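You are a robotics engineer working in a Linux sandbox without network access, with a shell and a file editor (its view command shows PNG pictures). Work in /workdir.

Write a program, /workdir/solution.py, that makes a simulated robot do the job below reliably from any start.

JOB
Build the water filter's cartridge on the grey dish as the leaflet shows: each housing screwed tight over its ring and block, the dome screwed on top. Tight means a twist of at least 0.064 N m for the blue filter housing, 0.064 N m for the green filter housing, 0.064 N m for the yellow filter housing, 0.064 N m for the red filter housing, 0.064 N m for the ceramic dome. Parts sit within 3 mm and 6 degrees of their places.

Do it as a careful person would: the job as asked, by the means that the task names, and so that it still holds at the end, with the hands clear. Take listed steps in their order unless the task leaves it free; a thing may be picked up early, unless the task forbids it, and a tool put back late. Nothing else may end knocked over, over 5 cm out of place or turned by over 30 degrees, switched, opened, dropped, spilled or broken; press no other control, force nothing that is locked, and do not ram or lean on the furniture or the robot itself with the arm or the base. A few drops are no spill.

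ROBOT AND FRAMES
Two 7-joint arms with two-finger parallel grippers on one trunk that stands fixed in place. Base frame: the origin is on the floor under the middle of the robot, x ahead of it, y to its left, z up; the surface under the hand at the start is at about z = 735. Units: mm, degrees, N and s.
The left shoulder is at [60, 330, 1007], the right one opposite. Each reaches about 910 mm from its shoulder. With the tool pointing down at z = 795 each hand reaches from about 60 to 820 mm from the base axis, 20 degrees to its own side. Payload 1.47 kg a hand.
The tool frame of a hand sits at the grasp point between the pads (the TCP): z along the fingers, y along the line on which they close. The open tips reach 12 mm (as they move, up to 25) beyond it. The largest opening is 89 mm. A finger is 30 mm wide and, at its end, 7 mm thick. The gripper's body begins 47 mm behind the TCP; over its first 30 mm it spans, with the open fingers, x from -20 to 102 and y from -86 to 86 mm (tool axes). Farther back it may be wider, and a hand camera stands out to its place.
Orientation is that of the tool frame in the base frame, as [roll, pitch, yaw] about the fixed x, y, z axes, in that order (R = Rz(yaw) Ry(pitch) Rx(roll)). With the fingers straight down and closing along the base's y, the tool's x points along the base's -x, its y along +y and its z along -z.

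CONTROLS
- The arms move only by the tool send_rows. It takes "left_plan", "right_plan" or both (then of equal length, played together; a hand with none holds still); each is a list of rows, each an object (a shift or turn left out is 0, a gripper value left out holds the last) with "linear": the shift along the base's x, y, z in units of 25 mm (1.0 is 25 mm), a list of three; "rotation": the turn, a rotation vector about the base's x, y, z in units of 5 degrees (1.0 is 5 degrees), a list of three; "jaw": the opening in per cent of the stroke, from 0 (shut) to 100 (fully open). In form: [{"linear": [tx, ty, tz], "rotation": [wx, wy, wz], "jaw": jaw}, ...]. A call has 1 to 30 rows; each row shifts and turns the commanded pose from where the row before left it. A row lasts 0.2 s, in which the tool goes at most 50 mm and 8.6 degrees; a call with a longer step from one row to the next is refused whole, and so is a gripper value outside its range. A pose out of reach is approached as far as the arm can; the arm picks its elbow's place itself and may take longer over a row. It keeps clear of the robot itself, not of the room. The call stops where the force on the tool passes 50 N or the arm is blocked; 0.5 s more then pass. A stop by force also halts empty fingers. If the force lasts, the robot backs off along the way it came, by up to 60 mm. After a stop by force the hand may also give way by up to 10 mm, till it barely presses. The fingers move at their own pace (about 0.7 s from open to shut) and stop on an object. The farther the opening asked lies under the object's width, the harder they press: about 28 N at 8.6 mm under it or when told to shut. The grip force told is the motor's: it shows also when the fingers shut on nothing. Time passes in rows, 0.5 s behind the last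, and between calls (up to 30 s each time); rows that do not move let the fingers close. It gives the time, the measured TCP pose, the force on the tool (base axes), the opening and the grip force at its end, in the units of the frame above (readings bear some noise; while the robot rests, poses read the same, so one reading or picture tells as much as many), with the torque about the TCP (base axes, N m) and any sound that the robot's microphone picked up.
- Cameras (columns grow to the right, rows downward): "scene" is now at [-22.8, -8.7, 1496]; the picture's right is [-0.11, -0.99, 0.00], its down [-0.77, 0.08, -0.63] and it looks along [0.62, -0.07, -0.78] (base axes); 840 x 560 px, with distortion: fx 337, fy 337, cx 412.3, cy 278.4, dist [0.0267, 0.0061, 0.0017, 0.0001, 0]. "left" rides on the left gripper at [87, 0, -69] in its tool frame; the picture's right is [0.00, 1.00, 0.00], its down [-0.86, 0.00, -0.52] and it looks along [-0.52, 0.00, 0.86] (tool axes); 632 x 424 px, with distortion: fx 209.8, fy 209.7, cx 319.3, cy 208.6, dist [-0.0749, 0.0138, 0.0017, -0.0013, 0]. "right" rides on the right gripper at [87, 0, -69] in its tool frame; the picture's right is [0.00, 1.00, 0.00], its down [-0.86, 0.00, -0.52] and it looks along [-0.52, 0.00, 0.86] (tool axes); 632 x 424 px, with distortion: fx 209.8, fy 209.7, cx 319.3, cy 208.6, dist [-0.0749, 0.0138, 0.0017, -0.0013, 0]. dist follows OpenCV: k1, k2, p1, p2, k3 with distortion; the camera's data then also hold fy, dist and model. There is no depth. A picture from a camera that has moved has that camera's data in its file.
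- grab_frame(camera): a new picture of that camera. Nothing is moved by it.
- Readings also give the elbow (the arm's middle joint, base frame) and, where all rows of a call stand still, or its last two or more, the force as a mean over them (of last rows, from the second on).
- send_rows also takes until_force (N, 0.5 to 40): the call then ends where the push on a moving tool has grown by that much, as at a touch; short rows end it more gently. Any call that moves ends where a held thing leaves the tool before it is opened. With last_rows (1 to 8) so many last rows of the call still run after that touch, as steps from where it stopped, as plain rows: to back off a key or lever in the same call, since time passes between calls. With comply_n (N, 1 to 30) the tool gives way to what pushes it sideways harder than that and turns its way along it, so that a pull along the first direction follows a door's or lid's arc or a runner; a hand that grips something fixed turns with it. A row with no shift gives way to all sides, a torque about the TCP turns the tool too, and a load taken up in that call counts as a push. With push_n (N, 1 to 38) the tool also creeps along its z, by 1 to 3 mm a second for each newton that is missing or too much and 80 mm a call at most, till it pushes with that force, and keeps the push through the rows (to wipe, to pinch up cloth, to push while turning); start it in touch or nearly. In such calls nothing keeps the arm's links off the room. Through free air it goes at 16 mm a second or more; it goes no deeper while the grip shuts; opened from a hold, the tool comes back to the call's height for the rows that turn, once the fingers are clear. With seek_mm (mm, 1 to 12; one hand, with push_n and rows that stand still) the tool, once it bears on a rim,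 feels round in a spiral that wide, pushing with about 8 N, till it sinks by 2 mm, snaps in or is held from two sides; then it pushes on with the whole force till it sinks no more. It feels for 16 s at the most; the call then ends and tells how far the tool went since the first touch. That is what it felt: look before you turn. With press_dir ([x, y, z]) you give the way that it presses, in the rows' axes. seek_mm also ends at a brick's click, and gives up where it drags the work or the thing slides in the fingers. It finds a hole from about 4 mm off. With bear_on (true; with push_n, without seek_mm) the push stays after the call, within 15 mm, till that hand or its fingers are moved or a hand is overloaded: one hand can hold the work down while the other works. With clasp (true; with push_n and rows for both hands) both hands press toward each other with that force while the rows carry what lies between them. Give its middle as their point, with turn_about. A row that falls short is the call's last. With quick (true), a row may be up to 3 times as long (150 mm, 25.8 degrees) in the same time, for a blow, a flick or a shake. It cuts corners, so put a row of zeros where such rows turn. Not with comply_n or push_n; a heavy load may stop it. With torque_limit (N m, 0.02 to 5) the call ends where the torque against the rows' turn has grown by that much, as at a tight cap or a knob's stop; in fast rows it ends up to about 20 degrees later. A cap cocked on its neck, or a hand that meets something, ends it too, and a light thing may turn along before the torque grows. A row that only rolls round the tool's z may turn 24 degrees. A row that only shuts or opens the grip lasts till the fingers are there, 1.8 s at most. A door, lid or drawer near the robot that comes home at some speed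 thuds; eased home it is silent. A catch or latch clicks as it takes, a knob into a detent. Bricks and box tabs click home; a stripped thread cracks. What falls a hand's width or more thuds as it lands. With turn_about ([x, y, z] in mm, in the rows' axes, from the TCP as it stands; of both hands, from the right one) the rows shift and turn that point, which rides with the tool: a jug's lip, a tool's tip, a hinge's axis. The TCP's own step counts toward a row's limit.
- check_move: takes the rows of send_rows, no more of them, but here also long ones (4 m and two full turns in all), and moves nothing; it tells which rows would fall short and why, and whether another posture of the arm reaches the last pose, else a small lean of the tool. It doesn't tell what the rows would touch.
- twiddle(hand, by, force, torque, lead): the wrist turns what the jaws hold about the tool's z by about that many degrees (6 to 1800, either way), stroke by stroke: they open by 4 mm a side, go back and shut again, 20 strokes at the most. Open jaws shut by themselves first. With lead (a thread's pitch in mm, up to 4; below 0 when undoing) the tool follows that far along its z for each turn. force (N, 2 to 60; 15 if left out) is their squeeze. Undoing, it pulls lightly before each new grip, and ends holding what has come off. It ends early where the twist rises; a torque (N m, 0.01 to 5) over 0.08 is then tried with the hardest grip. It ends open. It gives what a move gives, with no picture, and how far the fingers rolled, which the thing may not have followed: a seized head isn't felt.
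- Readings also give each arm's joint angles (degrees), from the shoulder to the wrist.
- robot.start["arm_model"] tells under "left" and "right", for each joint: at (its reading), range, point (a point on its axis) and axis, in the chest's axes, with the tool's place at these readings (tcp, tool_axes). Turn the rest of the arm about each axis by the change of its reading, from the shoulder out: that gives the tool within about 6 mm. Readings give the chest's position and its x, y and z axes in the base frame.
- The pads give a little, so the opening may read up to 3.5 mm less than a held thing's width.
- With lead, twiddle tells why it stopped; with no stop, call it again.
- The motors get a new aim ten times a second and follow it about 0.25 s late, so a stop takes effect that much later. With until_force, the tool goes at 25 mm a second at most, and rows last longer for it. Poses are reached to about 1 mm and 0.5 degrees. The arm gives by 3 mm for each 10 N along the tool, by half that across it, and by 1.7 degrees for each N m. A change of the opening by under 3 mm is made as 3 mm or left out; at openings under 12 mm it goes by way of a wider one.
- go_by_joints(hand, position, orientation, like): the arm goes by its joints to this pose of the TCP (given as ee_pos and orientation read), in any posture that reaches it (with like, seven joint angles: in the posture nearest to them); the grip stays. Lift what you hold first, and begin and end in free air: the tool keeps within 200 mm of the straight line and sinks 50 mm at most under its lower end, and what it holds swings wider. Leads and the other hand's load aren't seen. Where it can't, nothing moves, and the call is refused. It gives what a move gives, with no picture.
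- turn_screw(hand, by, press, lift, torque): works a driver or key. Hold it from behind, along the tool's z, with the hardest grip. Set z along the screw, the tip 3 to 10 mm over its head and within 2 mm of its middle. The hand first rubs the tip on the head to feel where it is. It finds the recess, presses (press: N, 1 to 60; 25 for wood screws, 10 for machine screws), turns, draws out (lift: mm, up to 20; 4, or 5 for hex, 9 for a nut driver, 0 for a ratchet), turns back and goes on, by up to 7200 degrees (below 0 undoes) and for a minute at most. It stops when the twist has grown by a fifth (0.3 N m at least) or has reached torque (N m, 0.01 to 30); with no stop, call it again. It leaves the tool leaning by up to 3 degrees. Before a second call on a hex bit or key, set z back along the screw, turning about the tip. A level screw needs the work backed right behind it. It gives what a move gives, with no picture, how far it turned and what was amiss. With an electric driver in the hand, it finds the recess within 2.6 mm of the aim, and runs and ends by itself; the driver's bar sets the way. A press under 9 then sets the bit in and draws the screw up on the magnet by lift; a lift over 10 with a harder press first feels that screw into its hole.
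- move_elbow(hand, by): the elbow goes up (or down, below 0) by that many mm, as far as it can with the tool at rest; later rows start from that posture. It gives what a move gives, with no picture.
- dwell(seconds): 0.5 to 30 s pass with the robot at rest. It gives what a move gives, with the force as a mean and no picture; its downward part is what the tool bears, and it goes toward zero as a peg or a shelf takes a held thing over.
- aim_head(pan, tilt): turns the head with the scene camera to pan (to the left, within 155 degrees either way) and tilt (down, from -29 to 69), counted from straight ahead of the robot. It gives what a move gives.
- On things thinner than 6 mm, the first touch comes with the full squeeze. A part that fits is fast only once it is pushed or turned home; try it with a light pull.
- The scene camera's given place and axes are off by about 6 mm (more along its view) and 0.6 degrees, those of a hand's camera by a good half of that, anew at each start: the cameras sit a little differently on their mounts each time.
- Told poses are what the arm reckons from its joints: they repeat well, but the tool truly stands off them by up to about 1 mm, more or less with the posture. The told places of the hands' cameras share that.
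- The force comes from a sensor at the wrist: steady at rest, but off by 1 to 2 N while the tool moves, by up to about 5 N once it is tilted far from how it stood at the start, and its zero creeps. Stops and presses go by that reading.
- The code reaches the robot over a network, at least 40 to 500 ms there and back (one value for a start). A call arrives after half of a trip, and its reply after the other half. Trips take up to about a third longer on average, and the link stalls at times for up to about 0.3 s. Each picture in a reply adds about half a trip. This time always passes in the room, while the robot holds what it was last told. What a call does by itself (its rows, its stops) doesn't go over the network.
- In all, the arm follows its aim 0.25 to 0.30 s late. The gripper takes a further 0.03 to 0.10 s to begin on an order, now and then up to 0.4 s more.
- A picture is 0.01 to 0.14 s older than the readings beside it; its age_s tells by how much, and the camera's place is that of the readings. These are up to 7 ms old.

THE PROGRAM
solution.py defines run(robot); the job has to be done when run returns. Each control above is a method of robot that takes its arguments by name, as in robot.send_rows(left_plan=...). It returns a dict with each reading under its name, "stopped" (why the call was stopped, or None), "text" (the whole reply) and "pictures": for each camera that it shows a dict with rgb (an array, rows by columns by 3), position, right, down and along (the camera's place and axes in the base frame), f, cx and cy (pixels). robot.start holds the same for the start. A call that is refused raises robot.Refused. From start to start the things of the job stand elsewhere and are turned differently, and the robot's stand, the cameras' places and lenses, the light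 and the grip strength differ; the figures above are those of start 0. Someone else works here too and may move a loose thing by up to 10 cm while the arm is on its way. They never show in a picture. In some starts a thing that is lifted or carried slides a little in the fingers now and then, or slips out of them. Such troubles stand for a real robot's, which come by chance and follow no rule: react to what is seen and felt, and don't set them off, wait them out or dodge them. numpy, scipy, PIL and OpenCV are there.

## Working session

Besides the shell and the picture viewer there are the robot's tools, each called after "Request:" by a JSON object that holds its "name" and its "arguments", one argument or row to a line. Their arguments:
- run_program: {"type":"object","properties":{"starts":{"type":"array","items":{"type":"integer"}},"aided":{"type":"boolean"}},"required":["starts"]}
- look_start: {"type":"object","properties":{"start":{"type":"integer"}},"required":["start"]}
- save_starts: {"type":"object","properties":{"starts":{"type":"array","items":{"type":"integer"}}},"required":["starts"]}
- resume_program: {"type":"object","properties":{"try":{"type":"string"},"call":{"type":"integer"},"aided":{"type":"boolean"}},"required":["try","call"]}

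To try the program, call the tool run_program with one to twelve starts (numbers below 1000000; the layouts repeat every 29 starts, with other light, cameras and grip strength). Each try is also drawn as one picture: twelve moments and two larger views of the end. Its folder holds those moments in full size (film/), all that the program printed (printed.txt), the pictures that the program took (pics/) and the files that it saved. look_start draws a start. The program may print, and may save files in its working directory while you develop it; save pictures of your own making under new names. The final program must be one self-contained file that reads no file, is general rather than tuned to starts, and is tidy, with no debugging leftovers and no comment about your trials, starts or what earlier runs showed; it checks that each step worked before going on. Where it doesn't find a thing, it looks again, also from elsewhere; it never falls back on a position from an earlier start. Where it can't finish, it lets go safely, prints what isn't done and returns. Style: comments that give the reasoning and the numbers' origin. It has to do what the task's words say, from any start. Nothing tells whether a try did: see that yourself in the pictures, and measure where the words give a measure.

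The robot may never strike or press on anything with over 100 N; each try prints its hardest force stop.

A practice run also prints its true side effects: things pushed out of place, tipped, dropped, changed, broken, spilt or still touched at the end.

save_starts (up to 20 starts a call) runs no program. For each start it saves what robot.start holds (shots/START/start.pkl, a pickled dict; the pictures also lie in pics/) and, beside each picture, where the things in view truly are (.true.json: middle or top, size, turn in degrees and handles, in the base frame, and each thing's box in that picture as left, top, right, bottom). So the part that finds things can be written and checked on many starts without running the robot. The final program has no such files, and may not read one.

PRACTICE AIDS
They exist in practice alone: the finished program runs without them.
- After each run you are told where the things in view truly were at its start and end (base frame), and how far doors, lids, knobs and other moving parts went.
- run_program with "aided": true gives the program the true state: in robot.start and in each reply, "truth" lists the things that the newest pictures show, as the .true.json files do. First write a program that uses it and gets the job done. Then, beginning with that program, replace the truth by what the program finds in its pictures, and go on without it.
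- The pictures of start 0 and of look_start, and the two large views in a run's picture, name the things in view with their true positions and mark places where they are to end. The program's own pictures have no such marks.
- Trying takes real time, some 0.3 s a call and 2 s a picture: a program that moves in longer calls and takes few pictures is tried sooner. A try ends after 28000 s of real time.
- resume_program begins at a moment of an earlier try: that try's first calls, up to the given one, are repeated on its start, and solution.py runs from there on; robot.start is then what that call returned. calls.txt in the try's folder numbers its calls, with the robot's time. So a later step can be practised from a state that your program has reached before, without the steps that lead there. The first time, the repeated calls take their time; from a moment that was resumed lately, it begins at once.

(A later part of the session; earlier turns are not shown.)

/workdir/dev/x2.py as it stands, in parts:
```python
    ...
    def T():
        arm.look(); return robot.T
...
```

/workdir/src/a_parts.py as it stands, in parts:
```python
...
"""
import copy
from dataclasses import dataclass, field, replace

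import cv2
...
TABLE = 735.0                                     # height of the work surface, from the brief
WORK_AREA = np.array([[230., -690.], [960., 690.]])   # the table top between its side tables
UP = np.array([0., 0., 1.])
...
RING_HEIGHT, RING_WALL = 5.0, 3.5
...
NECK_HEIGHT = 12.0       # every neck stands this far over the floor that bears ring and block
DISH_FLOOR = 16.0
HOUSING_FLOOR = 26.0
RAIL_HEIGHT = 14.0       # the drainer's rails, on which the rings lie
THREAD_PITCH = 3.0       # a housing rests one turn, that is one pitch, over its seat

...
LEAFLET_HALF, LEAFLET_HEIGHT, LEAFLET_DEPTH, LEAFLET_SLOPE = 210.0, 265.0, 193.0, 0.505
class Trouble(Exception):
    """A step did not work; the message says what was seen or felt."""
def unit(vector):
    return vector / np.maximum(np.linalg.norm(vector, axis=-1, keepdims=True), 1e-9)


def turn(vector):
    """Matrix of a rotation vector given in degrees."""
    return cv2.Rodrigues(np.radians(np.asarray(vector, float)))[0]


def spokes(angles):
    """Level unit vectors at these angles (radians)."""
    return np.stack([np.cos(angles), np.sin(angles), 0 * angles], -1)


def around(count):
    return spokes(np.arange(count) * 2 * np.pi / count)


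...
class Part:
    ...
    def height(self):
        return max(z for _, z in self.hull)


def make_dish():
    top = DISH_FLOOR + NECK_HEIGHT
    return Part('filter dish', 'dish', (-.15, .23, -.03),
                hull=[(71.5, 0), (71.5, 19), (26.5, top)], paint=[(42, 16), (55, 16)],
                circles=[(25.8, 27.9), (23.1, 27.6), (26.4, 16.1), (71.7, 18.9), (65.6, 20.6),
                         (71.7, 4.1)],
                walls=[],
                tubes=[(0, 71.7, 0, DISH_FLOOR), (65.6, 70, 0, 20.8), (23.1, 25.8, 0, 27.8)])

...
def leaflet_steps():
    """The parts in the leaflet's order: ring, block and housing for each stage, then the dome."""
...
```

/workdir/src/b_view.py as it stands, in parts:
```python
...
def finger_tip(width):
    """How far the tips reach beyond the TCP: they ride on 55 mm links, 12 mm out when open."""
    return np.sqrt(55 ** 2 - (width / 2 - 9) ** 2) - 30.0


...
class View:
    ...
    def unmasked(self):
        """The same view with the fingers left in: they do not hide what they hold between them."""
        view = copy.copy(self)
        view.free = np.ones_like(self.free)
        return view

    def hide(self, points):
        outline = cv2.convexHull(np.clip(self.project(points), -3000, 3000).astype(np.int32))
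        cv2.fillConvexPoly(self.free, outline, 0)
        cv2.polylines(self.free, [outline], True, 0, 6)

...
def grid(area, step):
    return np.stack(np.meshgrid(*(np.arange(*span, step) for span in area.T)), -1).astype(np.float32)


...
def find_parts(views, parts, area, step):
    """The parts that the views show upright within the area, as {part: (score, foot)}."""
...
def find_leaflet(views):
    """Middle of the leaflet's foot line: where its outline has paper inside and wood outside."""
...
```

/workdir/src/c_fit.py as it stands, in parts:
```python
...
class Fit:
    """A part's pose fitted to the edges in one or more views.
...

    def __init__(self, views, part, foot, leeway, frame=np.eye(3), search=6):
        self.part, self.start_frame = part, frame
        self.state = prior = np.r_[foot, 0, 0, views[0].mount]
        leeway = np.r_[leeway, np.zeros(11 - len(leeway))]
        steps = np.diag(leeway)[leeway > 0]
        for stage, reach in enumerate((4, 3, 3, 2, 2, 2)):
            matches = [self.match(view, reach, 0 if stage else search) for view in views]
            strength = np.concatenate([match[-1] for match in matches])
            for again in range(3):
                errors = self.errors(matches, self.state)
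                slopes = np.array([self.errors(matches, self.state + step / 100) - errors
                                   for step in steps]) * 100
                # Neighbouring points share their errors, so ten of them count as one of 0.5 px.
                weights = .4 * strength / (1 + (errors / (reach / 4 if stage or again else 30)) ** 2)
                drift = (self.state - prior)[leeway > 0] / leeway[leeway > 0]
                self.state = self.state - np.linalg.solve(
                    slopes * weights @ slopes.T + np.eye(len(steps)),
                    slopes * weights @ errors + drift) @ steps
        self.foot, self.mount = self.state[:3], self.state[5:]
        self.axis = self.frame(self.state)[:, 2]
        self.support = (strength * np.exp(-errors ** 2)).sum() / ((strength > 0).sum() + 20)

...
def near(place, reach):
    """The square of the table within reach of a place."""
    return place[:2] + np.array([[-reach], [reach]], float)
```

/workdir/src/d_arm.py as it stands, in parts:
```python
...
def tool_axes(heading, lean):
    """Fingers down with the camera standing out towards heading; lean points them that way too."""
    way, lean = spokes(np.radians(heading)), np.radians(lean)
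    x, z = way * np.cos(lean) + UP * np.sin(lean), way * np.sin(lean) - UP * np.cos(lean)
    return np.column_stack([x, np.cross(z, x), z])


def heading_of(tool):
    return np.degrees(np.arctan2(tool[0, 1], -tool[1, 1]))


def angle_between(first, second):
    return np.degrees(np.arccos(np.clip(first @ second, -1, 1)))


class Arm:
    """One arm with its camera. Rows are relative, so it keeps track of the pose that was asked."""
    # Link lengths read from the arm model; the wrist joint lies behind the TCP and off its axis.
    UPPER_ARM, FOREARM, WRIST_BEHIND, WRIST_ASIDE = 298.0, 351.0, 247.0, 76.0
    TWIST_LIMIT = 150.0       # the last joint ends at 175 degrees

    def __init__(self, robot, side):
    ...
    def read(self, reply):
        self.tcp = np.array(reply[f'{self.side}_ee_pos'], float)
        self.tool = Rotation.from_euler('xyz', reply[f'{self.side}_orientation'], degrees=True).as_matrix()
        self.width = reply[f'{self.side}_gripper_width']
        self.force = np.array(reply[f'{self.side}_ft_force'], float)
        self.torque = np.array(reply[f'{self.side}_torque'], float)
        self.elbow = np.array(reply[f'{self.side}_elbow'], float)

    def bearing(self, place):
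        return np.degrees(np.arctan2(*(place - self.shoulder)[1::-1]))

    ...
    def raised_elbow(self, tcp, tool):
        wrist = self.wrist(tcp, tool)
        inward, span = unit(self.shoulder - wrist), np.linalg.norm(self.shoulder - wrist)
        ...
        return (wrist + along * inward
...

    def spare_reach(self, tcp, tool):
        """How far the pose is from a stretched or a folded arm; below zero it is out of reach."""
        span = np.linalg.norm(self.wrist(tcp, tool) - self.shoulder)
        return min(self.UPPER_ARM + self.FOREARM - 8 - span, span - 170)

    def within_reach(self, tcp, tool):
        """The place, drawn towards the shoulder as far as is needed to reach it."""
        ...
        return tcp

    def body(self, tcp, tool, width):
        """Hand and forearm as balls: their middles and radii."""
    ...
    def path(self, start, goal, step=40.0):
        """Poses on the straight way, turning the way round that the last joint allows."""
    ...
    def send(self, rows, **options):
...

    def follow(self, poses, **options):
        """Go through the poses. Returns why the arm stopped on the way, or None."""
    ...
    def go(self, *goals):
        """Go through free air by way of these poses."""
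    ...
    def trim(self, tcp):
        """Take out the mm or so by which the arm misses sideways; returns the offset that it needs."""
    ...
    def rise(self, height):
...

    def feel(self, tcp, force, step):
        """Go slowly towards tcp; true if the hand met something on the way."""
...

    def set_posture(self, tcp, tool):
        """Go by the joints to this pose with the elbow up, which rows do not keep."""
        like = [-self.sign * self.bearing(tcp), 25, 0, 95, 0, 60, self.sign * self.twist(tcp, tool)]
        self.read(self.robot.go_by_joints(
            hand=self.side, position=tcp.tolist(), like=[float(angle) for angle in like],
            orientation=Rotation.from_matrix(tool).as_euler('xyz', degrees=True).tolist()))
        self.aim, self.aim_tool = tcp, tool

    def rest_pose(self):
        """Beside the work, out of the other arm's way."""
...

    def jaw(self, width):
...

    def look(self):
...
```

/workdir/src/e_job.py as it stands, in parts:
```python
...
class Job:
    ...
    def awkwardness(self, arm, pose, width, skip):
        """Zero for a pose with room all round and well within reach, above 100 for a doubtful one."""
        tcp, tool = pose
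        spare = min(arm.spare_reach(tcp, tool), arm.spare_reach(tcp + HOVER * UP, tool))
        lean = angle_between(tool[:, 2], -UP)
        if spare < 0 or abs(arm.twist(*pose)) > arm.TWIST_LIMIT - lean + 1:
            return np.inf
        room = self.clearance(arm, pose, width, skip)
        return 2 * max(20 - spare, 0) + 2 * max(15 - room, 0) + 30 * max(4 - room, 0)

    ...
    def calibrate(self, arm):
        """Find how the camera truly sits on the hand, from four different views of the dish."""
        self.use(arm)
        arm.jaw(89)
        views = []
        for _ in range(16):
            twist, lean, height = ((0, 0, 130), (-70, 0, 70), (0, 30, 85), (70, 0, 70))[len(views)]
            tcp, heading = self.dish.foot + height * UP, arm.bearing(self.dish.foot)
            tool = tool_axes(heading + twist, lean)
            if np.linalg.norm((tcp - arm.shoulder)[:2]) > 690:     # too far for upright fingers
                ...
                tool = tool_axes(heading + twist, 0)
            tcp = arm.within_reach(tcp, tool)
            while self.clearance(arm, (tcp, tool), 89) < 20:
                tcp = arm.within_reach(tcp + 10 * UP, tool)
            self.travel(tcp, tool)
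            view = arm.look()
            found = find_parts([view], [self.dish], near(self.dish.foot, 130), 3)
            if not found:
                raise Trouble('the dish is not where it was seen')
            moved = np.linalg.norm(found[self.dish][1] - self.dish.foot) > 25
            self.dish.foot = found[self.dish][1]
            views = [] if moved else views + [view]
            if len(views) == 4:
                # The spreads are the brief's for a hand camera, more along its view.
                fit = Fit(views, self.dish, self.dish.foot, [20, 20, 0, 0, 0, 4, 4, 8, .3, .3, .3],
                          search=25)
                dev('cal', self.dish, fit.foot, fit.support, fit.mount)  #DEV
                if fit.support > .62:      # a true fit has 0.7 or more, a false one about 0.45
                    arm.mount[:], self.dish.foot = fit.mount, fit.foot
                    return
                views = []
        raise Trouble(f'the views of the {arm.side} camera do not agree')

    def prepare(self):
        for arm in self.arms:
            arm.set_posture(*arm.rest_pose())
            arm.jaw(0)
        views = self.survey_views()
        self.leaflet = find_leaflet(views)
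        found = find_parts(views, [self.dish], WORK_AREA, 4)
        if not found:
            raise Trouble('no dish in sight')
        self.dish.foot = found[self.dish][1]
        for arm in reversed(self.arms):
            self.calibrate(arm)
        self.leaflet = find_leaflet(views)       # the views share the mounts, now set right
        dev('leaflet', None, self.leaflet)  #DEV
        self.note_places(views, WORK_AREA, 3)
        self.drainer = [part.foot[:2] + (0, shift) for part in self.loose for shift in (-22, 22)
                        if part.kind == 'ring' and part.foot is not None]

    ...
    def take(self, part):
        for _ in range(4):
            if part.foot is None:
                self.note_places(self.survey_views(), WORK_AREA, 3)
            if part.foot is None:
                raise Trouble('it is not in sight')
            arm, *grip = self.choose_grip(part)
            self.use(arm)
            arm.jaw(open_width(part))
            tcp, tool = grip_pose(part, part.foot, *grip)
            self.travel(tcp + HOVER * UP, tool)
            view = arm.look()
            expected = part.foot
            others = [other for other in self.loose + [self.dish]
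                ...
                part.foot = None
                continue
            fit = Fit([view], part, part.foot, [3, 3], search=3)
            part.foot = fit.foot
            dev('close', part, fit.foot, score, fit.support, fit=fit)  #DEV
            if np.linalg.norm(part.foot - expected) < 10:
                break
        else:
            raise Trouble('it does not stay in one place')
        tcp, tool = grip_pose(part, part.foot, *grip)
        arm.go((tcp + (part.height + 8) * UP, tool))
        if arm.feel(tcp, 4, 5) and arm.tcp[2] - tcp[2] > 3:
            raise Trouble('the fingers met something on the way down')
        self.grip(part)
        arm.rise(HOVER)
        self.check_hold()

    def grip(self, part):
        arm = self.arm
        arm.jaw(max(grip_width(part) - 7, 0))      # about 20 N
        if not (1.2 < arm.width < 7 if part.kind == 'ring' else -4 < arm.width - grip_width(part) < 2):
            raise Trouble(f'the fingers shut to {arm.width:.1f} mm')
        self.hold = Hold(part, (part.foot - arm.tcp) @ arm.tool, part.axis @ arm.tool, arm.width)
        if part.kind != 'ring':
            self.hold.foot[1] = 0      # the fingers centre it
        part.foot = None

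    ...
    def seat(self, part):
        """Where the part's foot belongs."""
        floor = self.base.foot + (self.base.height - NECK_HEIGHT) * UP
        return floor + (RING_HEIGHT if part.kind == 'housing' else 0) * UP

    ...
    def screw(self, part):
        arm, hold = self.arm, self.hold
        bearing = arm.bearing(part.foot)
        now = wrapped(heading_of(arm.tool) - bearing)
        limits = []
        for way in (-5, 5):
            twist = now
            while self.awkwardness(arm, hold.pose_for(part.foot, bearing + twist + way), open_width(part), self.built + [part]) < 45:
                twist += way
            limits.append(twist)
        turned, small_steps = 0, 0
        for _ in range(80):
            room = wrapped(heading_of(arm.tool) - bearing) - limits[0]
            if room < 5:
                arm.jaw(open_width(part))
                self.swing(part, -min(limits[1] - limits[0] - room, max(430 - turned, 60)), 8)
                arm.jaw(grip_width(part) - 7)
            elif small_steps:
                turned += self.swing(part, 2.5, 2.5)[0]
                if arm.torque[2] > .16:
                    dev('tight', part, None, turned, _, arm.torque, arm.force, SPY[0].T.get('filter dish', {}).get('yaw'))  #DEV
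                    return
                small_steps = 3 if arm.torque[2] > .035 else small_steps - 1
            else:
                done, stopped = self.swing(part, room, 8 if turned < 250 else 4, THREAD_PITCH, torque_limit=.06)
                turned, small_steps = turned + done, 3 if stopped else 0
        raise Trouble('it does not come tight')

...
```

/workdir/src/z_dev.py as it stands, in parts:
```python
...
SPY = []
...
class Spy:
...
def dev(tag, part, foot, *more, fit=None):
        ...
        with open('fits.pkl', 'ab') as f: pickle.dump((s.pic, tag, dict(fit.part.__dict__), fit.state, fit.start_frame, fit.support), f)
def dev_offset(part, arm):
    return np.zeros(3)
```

```bash
cd /workdir; cp -r src dev/src_v1; python3 - <<'EOF'
import re
# ---- parts
s=open('src/a_parts.py').read()
s=s.replace("""THREAD_PITCH = 3.0 ""","""RING_SEAT = 5.35         # a tight housing's foot stands this far over the floor
THREAD_PITCH = 3.0 """)
s=s.replace('''def spokes(angles):''','''def angle_between(first, second):
    return np.degrees(np.arccos(np.clip(first @ second, -1, 1)))


def tipping(first, second):
    """The shortest turn that takes one direction into another."""
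    return turn(angle_between(first, second) * unit(np.cross(first, second) + [1e-7, 0, 0]))


def spokes(angles):''')
s=s.replace('''        return max(z for _, z in self.hull)
''','''        return max(z for _, z in self.hull)

    @property
    def threaded(self):
        return self.kind in ('housing', 'dome')

    def skin(self, foot, axis):
        """Points that span the part when it is there."""
        rims = np.vstack([r * around(12) + z * UP for r, z in self.hull])
        return foot + rims @ tipping(UP, axis).T
''')
open('src/a_parts.py','w').write(s)
s=open('src/d_arm.py').read()
s=s.replace('''def angle_between(first, second):
    return np.degrees(np.arccos(np.clip(first @ second, -1, 1)))


''','')
open('src/d_arm.py','w').write(s)
EOF
cat > src/e_grip.py <<'EOF'


# ---------------------------------------------------------------------------------------- grips

LEANS = (0, 12, 24, 35, 45)      # a leaning hand reaches farther
RING_LEAN = 33
# Leans, counted from its own axis, at which a part is taken that lies on its side or on its head.
RIGHTING_LEANS = (68, -42, 158, -132)
LEAN_RANGE = (-25, 50)           # beyond these the camera or the wrist meets the table
HOVER = 55.0                     # over a grip: the tips clear the tallest part, and the view is close
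SQUEEZE = 7.0                    # asking this much under a thing's width presses with about 20 N


def grip_width(part):
    return RING_WALL if part.kind == 'ring' else 2 * part.radius


def open_width(part):
    return grip_width(part) + 12.5


def tip_pose(place, width, heading, lean, aside=0.0):
    """The tool's pose that has the tips on either side of a place, their lowest corners level with it."""
    across = -13 * min(lean / RING_LEAN, 1)      # where the place crosses the tips' 30 mm edge
    tool = tool_axes(heading, lean)
    edge = place + (15 + across) * np.sin(np.radians(lean)) * UP
    return edge - tool @ [across, aside, finger_tip(width)], tool


def grip_pose(part, foot, heading, lean, side=0, axis=UP):
    """The tool's pose for gripping a part; heading and lean are counted in the part's own frame.

    A ring squashed across creeps out, so its wall is pinched (on the given side) with the lowest
    corners of leaning fingers. A block is held so high that the tips stay over the neck."""
    width = grip_width(part)
    if lean in RIGHTING_LEANS:       # the tips go 4 mm beyond the middle of its widest stretch
        tool = tool_axes(heading, lean)
        tcp = 12.5 * UP - (finger_tip(width) - 4) * tool[:, 2]
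    else:
        lowest = {'ring': -0.5, 'block': NECK_HEIGHT + 2, 'housing': 4.0, 'dome': 3.0}[part.kind]
        tcp, tool = tip_pose(lowest * UP, width, heading, lean, side * (part.radius - RING_WALL / 2))
    frame = tipping(UP, axis)
    return foot + frame @ tcp, frame @ tool


@dataclass
class Hold:
    """A part in the fingers: its foot and axis in the tool's frame, and the opening it keeps."""
    part: Part
    foot: np.ndarray
    axis: np.ndarray
    width: float

    @property
    def lean(self):
        """The hand's lean at which the part is upright."""
        return np.degrees(np.arctan2(self.axis[0], -self.axis[2]))

    def pose_for(self, foot, heading):
        """The tool's pose that has the part at foot, as upright as the hand can lean."""
        roll = -np.degrees(np.arcsin(self.axis[1])) * spokes(np.radians(heading))
        tool = turn(roll) @ tool_axes(heading, np.clip(self.lean, *LEAN_RANGE))
        return foot - tool @ self.foot, tool

    def place(self, tcp, tool):
        """The part's foot and axis in the room."""
        return tcp + tool @ self.foot, tool @ self.axis

    def skin(self, tcp, tool):
        return self.part.skin(*self.place(tcp, tool))
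EOF
cat > src/f_bench.py <<'EOF'


# ------------------------------------------------------------- moving and looking over the table

class Bench:
    """What is known of the table, and the moves and looks that rest on it."""

    def __init__(self, robot):
        self.robot = robot
        self.arms = [Arm(robot, side) for side in ('left', 'right')]
        self.arm = None              # the one at work; the other rests
        self.hold = None
        self.dish, self.loose = make_dish(), leaflet_steps()
        self.built = [self.dish]
        self.leaflet = None
        self.drainer = []

    def gaps(self, points, skip=(), stack_doubt=0.0):
        """From each point (rows) to each obstacle (columns)."""
        tubes = []
        for part in self.loose + self.built:
            if part.foot is not None and part not in skip:
                doubt = stack_doubt * (part in self.built)
                tubes += [(*part.foot[:2], inner - doubt if inner else -np.inf, outer + doubt,
                           part.foot[2] + top) for inner, outer, _, top in part.tubes]
        tubes += [(*place, -np.inf, 50, TABLE + RAIL_HEIGHT) for place in self.drainer]
        x, y, inner, outer, top = np.reshape(tubes, (-1, 5)).T
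        radial = np.hypot(points[:, :1] - x, points[:, 1:2] - y)
        gaps = np.max([radial - outer, inner - radial, points[:, 2:] - top], 0)
        leaflet = np.full(len(points), 500.0)
        if self.leaflet is not None:
            x, y, z = (points - self.leaflet).T
            leaflet = np.max([.89 * (z * LEAFLET_SLOPE - x), np.abs(y) - LEAFLET_HALF,
                              z - LEAFLET_HEIGHT, x - LEAFLET_DEPTH], 0) - 10     # it may stand askew
        return np.column_stack([gaps, leaflet])

    def room(self, arm, pose, width, skip=(), stack_doubt=0.0):
        """From the arm, with what it holds, to each obstacle."""
        points, radii = arm.body(*pose, width)
        if self.hold:
            skin = self.hold.skin(*pose)
            points, radii = np.vstack([points, skin]), np.r_[radii, np.zeros(len(skin))]
        return (self.gaps(points, skip, stack_doubt) - radii[:, None]).min(0)

    def awkwardness(self, arm, pose, width, skip):
        """Zero for a pose with room all round and well within reach, above 100 for a doubtful one."""
        tcp, tool = pose
        spare = min(arm.spare_reach(tcp, tool), arm.spare_reach(tcp + HOVER * UP, tool))
        lean = angle_between(tool[:, 2], -UP)
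        if spare < 0 or abs(arm.twist(*pose)) > arm.TWIST_LIMIT - lean + 1:
            return np.inf
        room = self.room(arm, pose, width, skip)
        return 2 * max(20 - spare, 0) + (2 * np.maximum(15 - room, 0) + 30 * np.maximum(4 - room, 0)).sum()

    def use(self, arm):
        if self.arm is not None and self.arm is not arm:
            self.travel(*self.arm.rest_pose())
        self.arm = arm

    def travel(self, tcp, tool):
        """Go up, across and down, so high that even a stack moved by 100 mm meanwhile is cleared."""
        arm = self.arm
        for level in np.arange(min(arm.aim[2], tcp[2]), 1150, 15):
            ends = [(arm.within_reach(np.r_[place[:2], max(place[2], level)], axes), axes)
                    for place, axes in ((arm.aim, arm.aim_tool), (tcp, tool))]
            if all(self.room(arm, pose, arm.width, stack_doubt=100).min() > 15
                   for pose in arm.path(*ends, 15)):
                break
        arm.go(*ends)
        if not self.hold and np.linalg.norm(arm.elbow - arm.raised_elbow(*ends[1])) > 70:
            arm.rise(50)         # a move by the joints may sink that far
            arm.set_posture(arm.aim, tool)
            dev('elbow', None, None, arm.elbow - arm.raised_elbow(arm.aim, tool))  #DEV
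        if np.linalg.norm(arm.aim - tcp) > .1:
            arm.go((tcp, tool))

    def look_from(self, tcp, tool):
        """A view from this pose, or from as near to it as reach and room allow."""
        tcp = self.arm.within_reach(tcp, tool)
        while self.room(self.arm, (tcp, tool), self.arm.width).min() < 20:
            tcp = self.arm.within_reach(tcp + 10 * UP, tool)
        self.travel(tcp, tool)
        return self.arm.look()

    def survey_views(self, ahead=590.0):
        """Four pictures across the table from 350 mm up, with the cameras looking straight down."""
        views = []
        for arm in sorted(self.arms, key=lambda arm: arm is not self.arm):
            self.use(arm)
            arm.jaw(0)
            views += [self.look_from(np.array([ahead, arm.sign * y, 985.]), tool_axes(0, 28))
                      for y in (350, 90)]
        return views

    def move_stack(self, foot):
        for part in self.built:
            part.foot = np.r_[foot[:2], TABLE if part is self.dish else part.foot[2]]

    def note_places(self, views):
        """Update where the dish and the loose parts stand."""
        found = find_parts(views, [self.dish] + self.loose, WORK_AREA, 3)
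        for part, (score, foot) in found.items():
            dev('seen', part, foot, score)  #DEV
            if part is not self.dish:
                part.foot, part.axis = foot, UP
        return found

    def calibrate(self, arm):
        """Find how the camera truly sits on the hand, from four different views of the dish."""
        self.use(arm)
        arm.jaw(89)
        views = []
        for _ in range(16):
            twist, lean, height = ((0, 0, 130), (-70, 0, 70), (0, 30, 85), (70, 0, 70))[len(views)]
            tcp, heading = self.dish.foot + height * UP, arm.bearing(self.dish.foot)
            tool = tool_axes(heading + twist, lean)
            if np.linalg.norm((tcp - arm.shoulder)[:2]) > 690:     # too far for upright fingers
                tcp, tool = tcp + 15 * UP, tool_axes(heading + .6 * twist, 30)
            elif arm.spare_reach(tcp, tool) < 0:
                tool = tool_axes(heading + twist, 0)
            view = self.look_from(tcp, tool)
            found = find_parts([view], [self.dish], near(self.dish.foot, 130), 3)
            if not found:
                raise Trouble('the dish is not where it was seen')
            moved = np.linalg.norm(found[self.dish][1] - self.dish.foot) > 25
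            self.dish.foot = found[self.dish][1]
            views = [] if moved else views + [view]
            if len(views) == 4:
                # The spreads are the brief's for a hand camera, more along its view.
                fit = Fit(views, self.dish, self.dish.foot, [20, 20, 0, 0, 0, 4, 4, 8, .3, .3, .3],
                          search=25)
                dev('cal', self.dish, fit.foot, fit.support, fit.mount)  #DEV
                if fit.support > .62:      # a true fit has 0.7 or more, a false one about 0.45
                    arm.mount[:], self.dish.foot = fit.mount, fit.foot
                    return
                views = []
        raise Trouble(f'the views of the {arm.side} camera do not agree')

    def prepare(self):
        for arm in self.arms:
            arm.set_posture(*arm.rest_pose())
        views = self.survey_views()
        self.leaflet = find_leaflet(views)
        found = find_parts(views, [self.dish], WORK_AREA, 4)
        if not found:
            raise Trouble('no dish in sight')
        self.dish.foot = found[self.dish][1]
        for arm in reversed(self.arms):
            self.calibrate(arm)
        self.leaflet = find_leaflet(views)       # the views share the mounts, now set right
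        dev('leaflet', None, self.leaflet)  #DEV
        self.note_places(views)
        self.drainer = [part.foot[:2] + (0, shift) for part in self.loose for shift in (-22, 22)
                        if part.kind == 'ring' and part.foot is not None]

    def measure_stack(self, view):
        """Update the stack's place from the dish, whose circles are the largest and plainest.
        Returns whether it still stands where it stood."""
        model = replace(self.dish, tubes=[
            (inner, outer, part.foot[2] - TABLE + bottom, part.foot[2] - TABLE + top)
            for part in self.built for inner, outer, bottom, top in part.tubes])
        before = self.dish.foot
        guesses = [before] + [foot for _, foot in find_parts([view], [self.dish], near(before, 130), 3).values()]
        fit = max((Fit([view], model, guess, [5, 5], search=8) for guess in guesses),
                  key=lambda fit: fit.support)
        dev('stack', self.dish, fit.foot, fit.support, fit=fit)  #DEV
        if fit.support < .45:        # a true fit has 0.6 or more
            raise Trouble('the dish is not where it was seen')
        self.move_stack(fit.foot)
        return np.linalg.norm(fit.foot - before) < 10

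    def search(self, part, place):
        self.note_places(self.survey_views())
        if part.foot is None:
            raise Trouble('it is not in sight')
EOF
rm src/e_job.py
cat > src/g_job.py <<'EOF'


# -------------------------------------------------------------------------------------- the job

ATTEMPTS = 10
TIGHT = 0.16       # two and a half times the twist asked, half of that at which the dish slips


class Job(Bench):
    def __init__(self, robot):
        super().__init__(robot)
        self.floor = TABLE + DISH_FLOOR      # height of the uppermost floor
        # Of the part in work:
        self.on_stack, self.last_place, self.failed_grips = False, None, []

    def seat(self, part):
        """Where the part's foot belongs."""
        return np.r_[self.dish.foot[:2], self.floor + RING_SEAT * (part.kind == 'housing')]

    # ---- taking a part and putting it down

    def choose_grip(self, part):
        """The arm, heading, lean and side that suit best, both here and over the stack."""
        ring, seat, width = part.kind == 'ring', self.seat(part), open_width(part)
        leans = (RING_LEAN,) if ring else LEANS if part.axis[2] > .9 else LEANS + RIGHTING_LEANS
        ground = part.skin(part.foot, part.axis)[:, 2].min()
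        options = []
        for arm, lean in itertools.product(self.arms, leans):
            onward = min(self.awkwardness(arm, grip_pose(part, seat, arm.bearing(seat) + twist, lean),
                                          width, self.built + [part]) for twist in range(-90, 91, 30))
            for heading, side in itertools.product(range(-180, 180, 10), (1, -1) if ring else (0,)):
                tcp, tool = pose = grip_pose(part, part.foot, heading, lean, side, part.axis)
                points, radii = arm.body(*pose, width)
                if (points[:, 2] - radii).min() < ground - 2:
                    continue
                cost = (self.awkwardness(arm, pose, width, [part]) + min(onward, 100)
                        + angle_between(tool[:, 2], -UP) + abs(arm.twist(*pose)) / 15
                        + np.linalg.norm(tcp - arm.shoulder) / 50)
                cost += 60 * sum(np.linalg.norm(tcp - place) < 15 and abs(tool[:, 1] @ axes[:, 1]) > .9
                                 for place, axes in self.failed_grips)
                if ring and part.foot[2] == TABLE + RAIL_HEIGHT:      # close between the rails
                    cost += min(abs(heading), 30)
                options.append((cost, arm, heading, lean, side))
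        cost, *grip = min(options, key=lambda option: option[0], default=[np.inf])
        if cost == np.inf:
            raise Trouble('it is out of reach')
        dev('grip', part, None, cost, grip[0].side, grip[1:])  #DEV
        return grip

    def look_closely(self, part):
        """Measure an upright part under the hand; true if it still stands where it stood."""
        view, before = self.arm.look(), part.foot
        rivals = [other for other in self.loose + [self.dish]
                  if other.foot is not None and np.linalg.norm(other.foot - before) < 200]
        score, foot = find_parts([view], rivals, near(before, 120), 2).get(part, (0, None))
        if score < .25:          # a part that is there has 0.35 or more
            part.foot = None
            raise Trouble('it is not where it was seen')
        fit = Fit([view], part, foot, [3, 3], search=3)
        dev('close', part, fit.foot, score, fit.support, fit=fit)  #DEV
        part.foot = fit.foot
        return np.linalg.norm(part.foot - before) < 10

    def take(self, part):
        standing = part.foot[2] in (TABLE, TABLE + RAIL_HEIGHT)      # others have just been measured
        for _ in range(4):
            self.last_place = part.foot
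            arm, *grip = self.choose_grip(part)
            self.use(arm)
            arm.jaw(open_width(part))
            tcp, tool = grip_pose(part, part.foot, *grip, part.axis)
            away = unit(UP - tool[2, 1] * tool[:, 1])                # upward between the pads
            self.travel(tcp + HOVER * away, tool)
            if not standing or self.look_closely(part):
                break
        else:
            raise Trouble('it does not stay in one place')
        tcp, tool = grip_pose(part, part.foot, *grip, part.axis)
        foot, part.foot = part.foot, part.foot if standing else None
        self.failed_grips.append((tcp, tool))
        arm.feel(tcp, 4, 5)
        if arm.tcp[2] - tcp[2] > 3:
            raise Trouble('the fingers met something on the way down')
        arm.jaw(max(grip_width(part) - SQUEEZE, 0))
        if not (1.2 < arm.width < 7 if part.kind == 'ring' else -4 < arm.width - grip_width(part) < 2):
            raise Trouble(f'the fingers shut to {arm.width:.1f} mm')
        self.failed_grips.pop()
        self.hold = Hold(part, (foot - arm.tcp) @ arm.tool, part.axis @ arm.tool, arm.width)
        if part.kind != 'ring':
            self.hold.foot[1] = 0      # the fingers centre it
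        part.foot = None
        arm.rise(HOVER)
        self.check_hold()

    def check_hold(self):
        if abs(self.arm.width - self.hold.width) > 2:
            raise Trouble('it slipped in the fingers')

    def release(self):
        self.hold = None
        self.arm.jaw(self.arm.width + 12.5)
        self.arm.rise(HOVER)

    def put_down(self):
        """Stand the held part on a free spot near the dish, to take it anew from there."""
        arm, hold, part = self.arm, self.hold, self.hold.part
        spots = grid(np.array([[380., -360.], [700., 360.]]), 20).reshape(-1, 2)
        spots = np.column_stack([spots, np.full(len(spots), TABLE)])
        costs = (np.linalg.norm(spots - self.dish.foot, axis=1) / 10
                 + np.maximum(85 - self.gaps(spots - 200 * UP).min(1), 0))     # room for the fingers
        options = []
        for index, twist in itertools.product(np.argsort(costs)[:400], range(-90, 91, 45)):
            tcp, tool = hold.pose_for(spots[index], arm.bearing(spots[index]) + twist)
            tcp = tcp + (TABLE - hold.skin(tcp, tool)[:, 2].min()) * UP
            options.append((costs[index] + self.awkwardness(arm, (tcp, tool), open_width(part), ()), tcp, tool))
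        _, tcp, tool = min(options, key=lambda option: option[0])
        self.travel(tcp + HOVER * UP, tool)
        arm.feel(tcp - 5 * UP, 3, 3)
        foot, axis = hold.place(arm.tcp, arm.tool)
        self.last_place = np.r_[foot[:2], TABLE]
        if axis[2] > .85:        # from up to 30 degrees it rocks back onto its foot
            part.foot, part.axis = self.last_place, UP
        self.release()
        dev('put', part, foot, axis)  #DEV

    def let_go(self):
        """After any trouble: free the hand without dropping what it still holds."""
        arm, hold = self.arm, self.hold
        arm.send([{}] * 3)       # time for the fingers to shut, if they are empty
        arm.aim, arm.aim_tool = arm.tcp, arm.tool
        if hold and arm.width > max(grip_width(hold.part) - SQUEEZE, 0) + 1.2:
            self.put_down()
            return
        if hold:
            self.last_place = hold.place(arm.tcp, arm.tool)[0]
            self.on_stack = np.linalg.norm((self.last_place - self.dish.foot)[:2]) < 25
        self.release()

    # ---- setting it on the stack

    def heading_over_stack(self):
        """The heading at which the held part is best set on, or None if this grip cannot do it."""
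        arm, hold = self.arm, self.hold
        seat = self.seat(hold.part)
        cost, twist = min((abs(twist) / 15 + self.awkwardness(
            arm, hold.pose_for(seat, arm.bearing(seat) + twist), open_width(hold.part), self.built), twist)
            for twist in range(-120, 121, 10))
        return arm.bearing(seat) + twist if cost < 100 and -5 < hold.lean < LEAN_RANGE[1] else None

    def measure_hold(self, view):
        """A ring turns and tips in the pinch; the other parts can only be off sideways."""
        arm, hold = self.arm, self.hold
        foot, axis = hold.place(arm.tcp, arm.tool)
        view, leeway = (view, [3, 3, 1, 6, 6]) if hold.part.kind == 'ring' else (view.unmasked(), [3, 3])
        fit = Fit([view], hold.part, foot, leeway, axis)
        dev('expect', hold.part, foot)  #DEV
        dev('held', hold.part, fit.foot, fit.support, fit.state[3:5], fit=fit)  #DEV
        if fit.support < .3:         # a true fit has 0.4 or more
            raise Trouble('it does not sit in the fingers as it should')
        hold.foot, hold.axis = (fit.foot - arm.tcp) @ arm.tool, fit.axis @ arm.tool

    def set_on(self, part):
        arm, hold = self.arm, self.hold
        top = max(other.foot[2] + other.height for other in self.built)
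        for _ in range(4):
            heading = self.heading_over_stack()
            if heading is None:
                self.put_down()
                return
            # The neck is seen through a ring, but only beside a solid part.
            back = 0 if part.kind == 'ring' else 40 * spokes(np.radians(heading))
            self.travel(*hold.pose_for(np.r_[self.dish.foot[:2], top + 25] - back, heading))
            view = arm.look()
            self.check_hold()
            if self.measure_stack(view if part.kind == 'ring' else view.without(hold.skin(arm.tcp, arm.tool))):
                break
        else:
            raise Trouble('the dish does not stay in one place')
        self.measure_hold(view)
        seat = self.seat(part)
        arm.go(*(hold.pose_for(np.r_[seat[:2], top + height], heading) for height in (20, 6)))
        offset = arm.trim(arm.aim)
        dev('over', part, arm.tcp + arm.tool @ hold.foot, offset)  #DEV
        tcp, _ = hold.pose_for(seat, heading)
        # A ring falls the last 12 mm: the finger inside it cannot pass the neck.
        arm.feel(tcp + offset - 3 * UP, 2 if part.kind == 'ring' else 6, 1.5)
        self.check_hold()
        dev('touch', part, arm.tcp + arm.tool @ hold.foot, arm.tcp - tcp)  #DEV
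        if part.kind != 'ring' and arm.tcp[2] - tcp[2] > 5:      # it stands on the neck's rim
            arm.seek()
            dev('seek', part, arm.tcp + arm.tool @ hold.foot, arm.tcp - tcp, arm.force)  #DEV
        self.on_stack, self.last_place = True, seat
        self.release()

    # ---- seating and tightening

    def reach_round(self, arm, part):
        """The least lean at which the hand can swing round the part, and its first and last heading."""
        seat = self.seat(part)
        headings = arm.bearing(seat) + np.arange(110, -111, -10)
        for lean in LEANS:
            runs = itertools.groupby(headings, lambda heading: 45 > self.awkwardness(
                arm, tip_pose(seat, 2 * part.radius, heading, lean), 89, self.built + [part]))
            run = max((list(run) for free, run in runs if free), key=len, default=[])
            if len(run) > 6:
                return lean, run[0], run[-1]
        return np.inf, None, None

    def come_over_stack(self, part):
        """Look at the stack with the arm that reaches it best; returns how that swings round it."""
        for _ in range(4):
            arm = min(self.arms, key=lambda arm: (self.reach_round(arm, part)[0], arm is not self.arm))
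            lean, first, last = self.reach_round(arm, part)
            if first is None:
                raise Trouble('the stack is out of reach')
            self.use(arm)
            arm.jaw(89)
            self.travel(*tip_pose(self.seat(part) + (part.height + 45) * UP, 89, (first + last) / 2, lean))
            if self.measure_stack(arm.look().without(part.skin(self.seat(part), UP) if part.kind != 'ring' else None)):
                return lean, first, last
        raise Trouble('the dish does not stay in one place')

    def feel_top(self, part, heading, lean):
        """How far the top stands over where it belongs. For a ring that is the top of the neck."""
        arm = self.arm
        top = self.seat(part) + max(part.height, NECK_HEIGHT) * UP
        width = 0 if part.kind == 'dome' else 2 * part.radius - 20       # the tips over its rim
        tcp, tool = tip_pose(top, width, heading, lean)
        arm.go((np.r_[arm.aim[:2], max(arm.aim[2], tcp[2] + 35)], arm.aim_tool), (tcp + 35 * UP, tool))
        arm.jaw(width)
        arm.feel(tcp - 7 * UP, 2, 2)
        high = arm.tcp[2] - tcp[2]
        arm.rise(20)
        dev('top', part, None, high)  #DEV
        return high

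    def clasp(self, part, high, heading, lean, squeeze):
        """Shut the fingers across the part on the stack. That centres it, and the push on the
        hand tells how far the stack's axis is from the hand's."""
        arm = self.arm
        lowest = {'ring': 1.5, 'block': NECK_HEIGHT + 2}.get(part.kind, 3.5 + high)
        tcp, tool = tip_pose(self.seat(part) + lowest * UP, 2 * part.radius, heading, lean)
        arm.swing(self.dish.foot, arm.twist(arm.aim, arm.aim_tool) - arm.twist(tcp, tool))
        arm.go((np.r_[tcp[:2], max(arm.aim[2], tcp[2])], tool))
        if arm.aim[2] > tcp[2] + .5 and arm.feel(tcp, 3, 5) and arm.tcp[2] - tcp[2] > 2:
            raise Trouble('the fingers met something beside the stack')
        before = arm.force
        arm.jaw(2 * part.radius - squeeze)
        push = (arm.force - before) @ tool[:, 1]
        self.move_stack(self.dish.foot + .15 * push * tool[:, 1])       # the arm gives 1.5 mm for 10 N
        dev('clasp', part, None, arm.width - 2 * part.radius, push)  #DEV
        if arm.width < 2 * part.radius - squeeze + 1.2:
            self.on_stack = False
            raise Trouble('it is not on the stack')

    def settle(self, part, lean, first, last):
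        """Feel whether the part has sunk onto its seat or thread, and centre it till it does."""
        arm, middle = self.arm, (first + last) / 2
        for shift in (0, 45, -20, None):
            high = self.feel_top(part, middle, lean)
            if high < -4:
                self.on_stack = False
                raise Trouble('it is not on the stack')
            # What hangs on a neck stands 3.6 mm or more too high; the arm's reckoning errs by 1 mm.
            down = high < THREAD_PITCH * part.threaded + 2.3
            if down and part.kind == 'block':
                return
            if shift is None and not down:
                break
            opening = 2 * part.radius + 12.5 if down else 89
            arm.jaw(opening)
            for heading in np.clip(middle + (shift or 0) + np.array([-45, 45]), last, first):
                self.clasp(part, high, heading, lean, 4)
                arm.jaw(opening)
            if down:
                return
        self.on_stack = False
        if part.kind != 'ring':
            part.foot, part.axis = self.seat(part) + high * UP, UP
        raise Trouble(f'it stays {high:.0f} mm too high')

    def screw(self, part, lean, first, last):
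        """Turn the part clockwise, stroke by stroke, till the twist is there."""
        arm, turned = self.arm, 0.0
        while turned < 800:          # one turn takes it home
            self.clasp(part, THREAD_PITCH * max(1 - turned / 360, 0), first, lean, SQUEEZE)
            stroke, careful = 0.0, 0
            while stroke < first - last - 3 and arm.torque[2] < TIGHT:
                if careful:          # the twist rises steeply at the end
                    stroke += arm.swing(self.dish.foot, 2.5)
                    careful = 3 if arm.torque[2] > .035 else careful - 1
                else:
                    stroke += arm.swing(self.dish.foot, first - last - stroke, 4, THREAD_PITCH, torque_limit=.06)
                    careful = 3
            turned, twist = turned + stroke, arm.torque[2]
            dev('stroke', part, None, turned, arm.torque, arm.force, SPY[0].T.get('filter dish', {}).get('yaw'))  #DEV
            arm.jaw(open_width(part))
            if twist >= TIGHT:
                if self.feel_top(part, heading_of(arm.aim_tool), lean) > 2.3:
                    raise Trouble('it jams on the thread')
                return
        raise Trouble('it does not come tight')

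    # ---- the whole

    def install(self, part):
        self.on_stack, self.last_place, self.failed_grips = False, part.foot, []
        troubled = False
        for _ in range(ATTEMPTS):
            try:
                if troubled:
                    self.let_go()
                    troubled = False
                if not self.on_stack and part.foot is None:
                    self.search(part, self.last_place)
                if not self.on_stack:
                    self.take(part)
                    self.set_on(part)
                if self.on_stack:
                    swing = self.come_over_stack(part)
                    self.settle(part, *swing)
                    if part.threaded:
                        self.screw(part, *swing)
                    return
            except (Trouble, self.robot.Refused) as trouble:
                print(f'{part.name}: {trouble}')
                dev('TROUBLE', part, None, trouble)  #DEV
                troubled = True
        raise Trouble(f'the {part.name} could not be fitted in {ATTEMPTS} attempts')

    def build(self):
        self.prepare()
        while self.loose:
            part = self.loose[0]
            self.install(part)
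            part.foot, part.axis = self.seat(part), UP
            self.built.append(self.loose.pop(0))
            if part.kind == 'housing':
                self.floor = part.foot[2] + HOUSING_FLOOR
        self.use(None)


def run(robot):
    Job(robot).build()
EOF
python3 - <<'EOF'
s=open('src/a_parts.py').read()
s=s.replace("import copy\n","import copy\nimport itertools\n")
open('src/a_parts.py','w').write(s)
s=open('src/b_view.py').read()
s=s.replace('''    def hide(self, points):''','''    def without(self, *solids):
        """The same view with these solids, each spanned by points, masked out too."""
        view = copy.copy(self)
        view.free = self.free.copy()
        for points in solids:
            if points is not None:
                view.hide(points)
        return view

    def hide(self, points):''')
open('src/b_view.py','w').write(s)
s=open('src/c_fit.py').read()
s=s.replace('''leeway, frame=np.eye(3), search=6):
        self.part, self.start_frame = part, frame''','''leeway, axis=UP, search=6):
        self.part, self.start_frame = part, tipping(UP, axis)''')
open('src/c_fit.py','w').write(s)
s=open('src/d_arm.py').read()
s=s.replace('''    def set_posture(''','''    def seek(self):
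        """Feel round for the bore, so lightly that the dish is hardly dragged along."""
        self.send([{}] * 3, push_n=6, seek_mm=4, press_dir=[0, 0, -1])
        self.aim, self.aim_tool = self.tcp, self.tool

    def swing(self, centre, angle, step=8.0, lead=0.0, **options):
        """Turn the hand clockwise about an upright axis, sinking by lead a turn; returns how far."""
        count, before = int(np.ceil(abs(angle) / step)), self.twist(self.tcp, self.tool)
        self.follow([(centre + turn(-done * UP) @ (self.aim - centre) - lead * done / 360 * UP,
                      turn(-done * UP) @ self.aim_tool)
                     for done in np.linspace(0, angle, count + 1)[1:]], **options)
        return before - self.twist(self.tcp, self.tool)

    def set_posture(''')
open('src/d_arm.py','w').write(s)
s=open('src/z_dev.py').read()
s=s.replace('''def dev_offset(part, arm):
    return np.zeros(3)
''','''_run = run
def run(robot):
    robot = Spy(robot)
    try: _run(robot)
    except Exception:
        import traceback; traceback.print_exc(file=robot.log); print('EXC')
''')
open('src/z_dev.py','w').write(s)
EOF
python3 dev/build.py
```

```text
1294 lines
```

Request:
{"name": "run_program", "arguments": {
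  "starts": [5,13],
  "aided": true
}}

```text
start 5: the program ran to its end; ended at 1048 s after 629 calls; force stops 0; side effects: none; picture: runs/025_start5/film.png
truly, at the start (base frame, mm): filter dish middle [415.0, 168.0, 749.0], turned -32.0 degrees; blue sealing ring middle [702.0, -191.0, 751.0], turned -88.0 degrees; mineral stone block middle [565.0, -256.0, 747.0], turned -59.0 degrees; green sealing ring middle [696.0, -16.0, 751.0], turned -88.0 degrees; coral sand block middle [512.0, 1.0, 747.0], turned -152.0 degrees; yellow sealing ring middle [704.0, -276.0, 751.0], turned -88.0 degrees; carbon block middle [766.0, -405.0, 747.0], turned -46.0 degrees; red sealing ring middle [699.0, -101.0, 751.0], turned -88.0 degrees; resin block middle [377.0, -183.0, 747.0], turned -36.0 degrees; blue filter housing middle [430.0, 356.0, 754.0], turned -80.0 degrees; green filter housing middle [648.0, 208.0, 754.0], turned -167.0 degrees; yellow filter housing middle [809.0, 298.0, 754.0], turned 172.0 degrees; red filter housing middle [694.0, 320.0, 754.0], turned 108.0 degrees; ceramic dome middle [557.0, 143.0, 756.0], turned -87.0 degrees; wooden drainer middle [700.0, -146.0, 742.0], turned -88.0 degrees
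truly, at the end (base frame, mm): filter dish middle [341.0, 139.0, 749.0], turned -57.0 degrees; blue sealing ring middle [340.0, 138.0, 753.0], turned -113.0 degrees; mineral stone block middle [341.0, 138.0, 763.0], turned -36.0 degrees; green sealing ring middle [340.0, 139.0, 785.0], turned 179.0 degrees; coral sand block middle [341.0, 139.0, 795.0], turned -167.0 degrees; yellow sealing ring middle [340.0, 139.0, 816.0], turned -37.0 degrees; carbon block middle [341.0, 139.0, 826.0], turned 6.0 degrees; red sealing ring middle [340.0, 139.0, 847.0], turned -117.0 degrees; resin block middle [341.0, 139.0, 857.0], turned -11.0 degrees; blue filter housing middle [341.0, 139.0, 775.0], turned -141.0 degrees; green filter housing middle [341.0, 139.0, 806.0], turned 147.0 degrees; yellow filter housing middle [341.0, 139.0, 838.0], turned 130.0 degrees; red filter housing middle [341.0, 139.0, 869.0], turned 60.0 degrees; ceramic dome middle [341.0, 139.0, 897.0], turned -103.0 degrees
mineral stone block: the right arm was stopped: stopped in row 4 (right hand): the held thing left the tool; the commanded pose is now the measured one
coral sand block: the left arm was stopped: stopped in row 3 (left hand): the held thing left the tool; the commanded pose is now the measured one
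carbon block: the right arm was stopped: stopped in row 3 (right hand): the held thing left the tool; the commanded pose is now the measured one
resin block: the right arm was stopped: stopped in row 3 (right hand): the held thing left the tool; the commanded pose is now the measured one

start 13: the program ran to its end; ended at 1238 s after 633 calls; force stops 1, the hardest at 50 N; side effects: none; picture: runs/025_start13/film.png
truly, at the start (base frame, mm): filter dish middle [498.0, -269.0, 749.0], turned -85.0 degrees; blue sealing ring middle [732.0, -309.0, 751.0], turned -92.0 degrees; mineral stone block middle [575.0, -3.0, 747.0], turned 24.0 degrees; green sealing ring middle [738.0, -134.0, 751.0], turned -92.0 degrees; coral sand block middle [511.0, -77.0, 747.0], turned -11.0 degrees; yellow sealing ring middle [730.0, -394.0, 751.0], turned -92.0 degrees; carbon block middle [587.0, -144.0, 747.0], turned 98.0 degrees; red sealing ring middle [735.0, -219.0, 751.0], turned -92.0 degrees; resin block middle [384.0, -68.0, 747.0], turned -153.0 degrees; blue filter housing middle [691.0, 26.0, 754.0], turned 86.0 degrees; green filter housing middle [608.0, 187.0, 754.0], turned -134.0 degrees; yellow filter housing middle [529.0, 396.0, 754.0], turned 166.0 degrees; red filter housing middle [613.0, 70.0, 754.0], turned -75.0 degrees; ceramic dome middle [636.0, -86.0, 756.0], turned 95.0 degrees; wooden drainer middle [734.0, -264.0, 742.0], turned -92.0 degrees
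truly, at the end (base frame, mm): filter dish middle [497.0, -267.0, 749.0], turned -89.0 degrees; blue sealing ring middle [496.0, -267.0, 753.0], turned -30.0 degrees; mineral stone block middle [496.0, -268.0, 763.0], turned -6.0 degrees; green sealing ring middle [497.0, -267.0, 785.0], turned -140.0 degrees; coral sand block middle [496.0, -267.0, 795.0], turned -35.0 degrees; yellow sealing ring middle [497.0, -267.0, 816.0], turned -86.0 degrees; carbon block middle [497.0, -266.0, 826.0], turned 86.0 degrees; red sealing ring middle [497.0, -267.0, 847.0], turned -142.0 degrees; resin block middle [498.0, -267.0, 857.0], turned 175.0 degrees; blue filter housing middle [497.0, -267.0, 775.0], turned 60.0 degrees; green filter housing middle [497.0, -267.0, 806.0], turned 180.0 degrees; yellow filter housing middle [497.0, -267.0, 838.0], turned 101.0 degrees; red filter housing middle [497.0, -267.0, 869.0], turned -106.0 degrees; ceramic dome middle [497.0, -267.0, 897.0], turned 83.0 degrees
mineral stone block: the right arm was stopped: stopped in row 4 (right hand): the held thing left the tool; the commanded pose is now the measured one
green sealing ring: the right arm was stopped: stopped in row 2 (right hand): the force on the tool passed its limit at 50 N (the readings are from after the stop); the commanded pose is now the measured one
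coral sand block: the right arm was stopped: stopped in row 3 (right hand): the held thing left the tool; the commanded pose is now the measured one
carbon block: the right arm was stopped: stopped in row 3 (right hand): the held thing left the tool; the commanded pose is now the measured one
resin block: the right arm was stopped: stopped in row 3 (right hand): the held thing left the tool; the commanded pose is now the measured one
```

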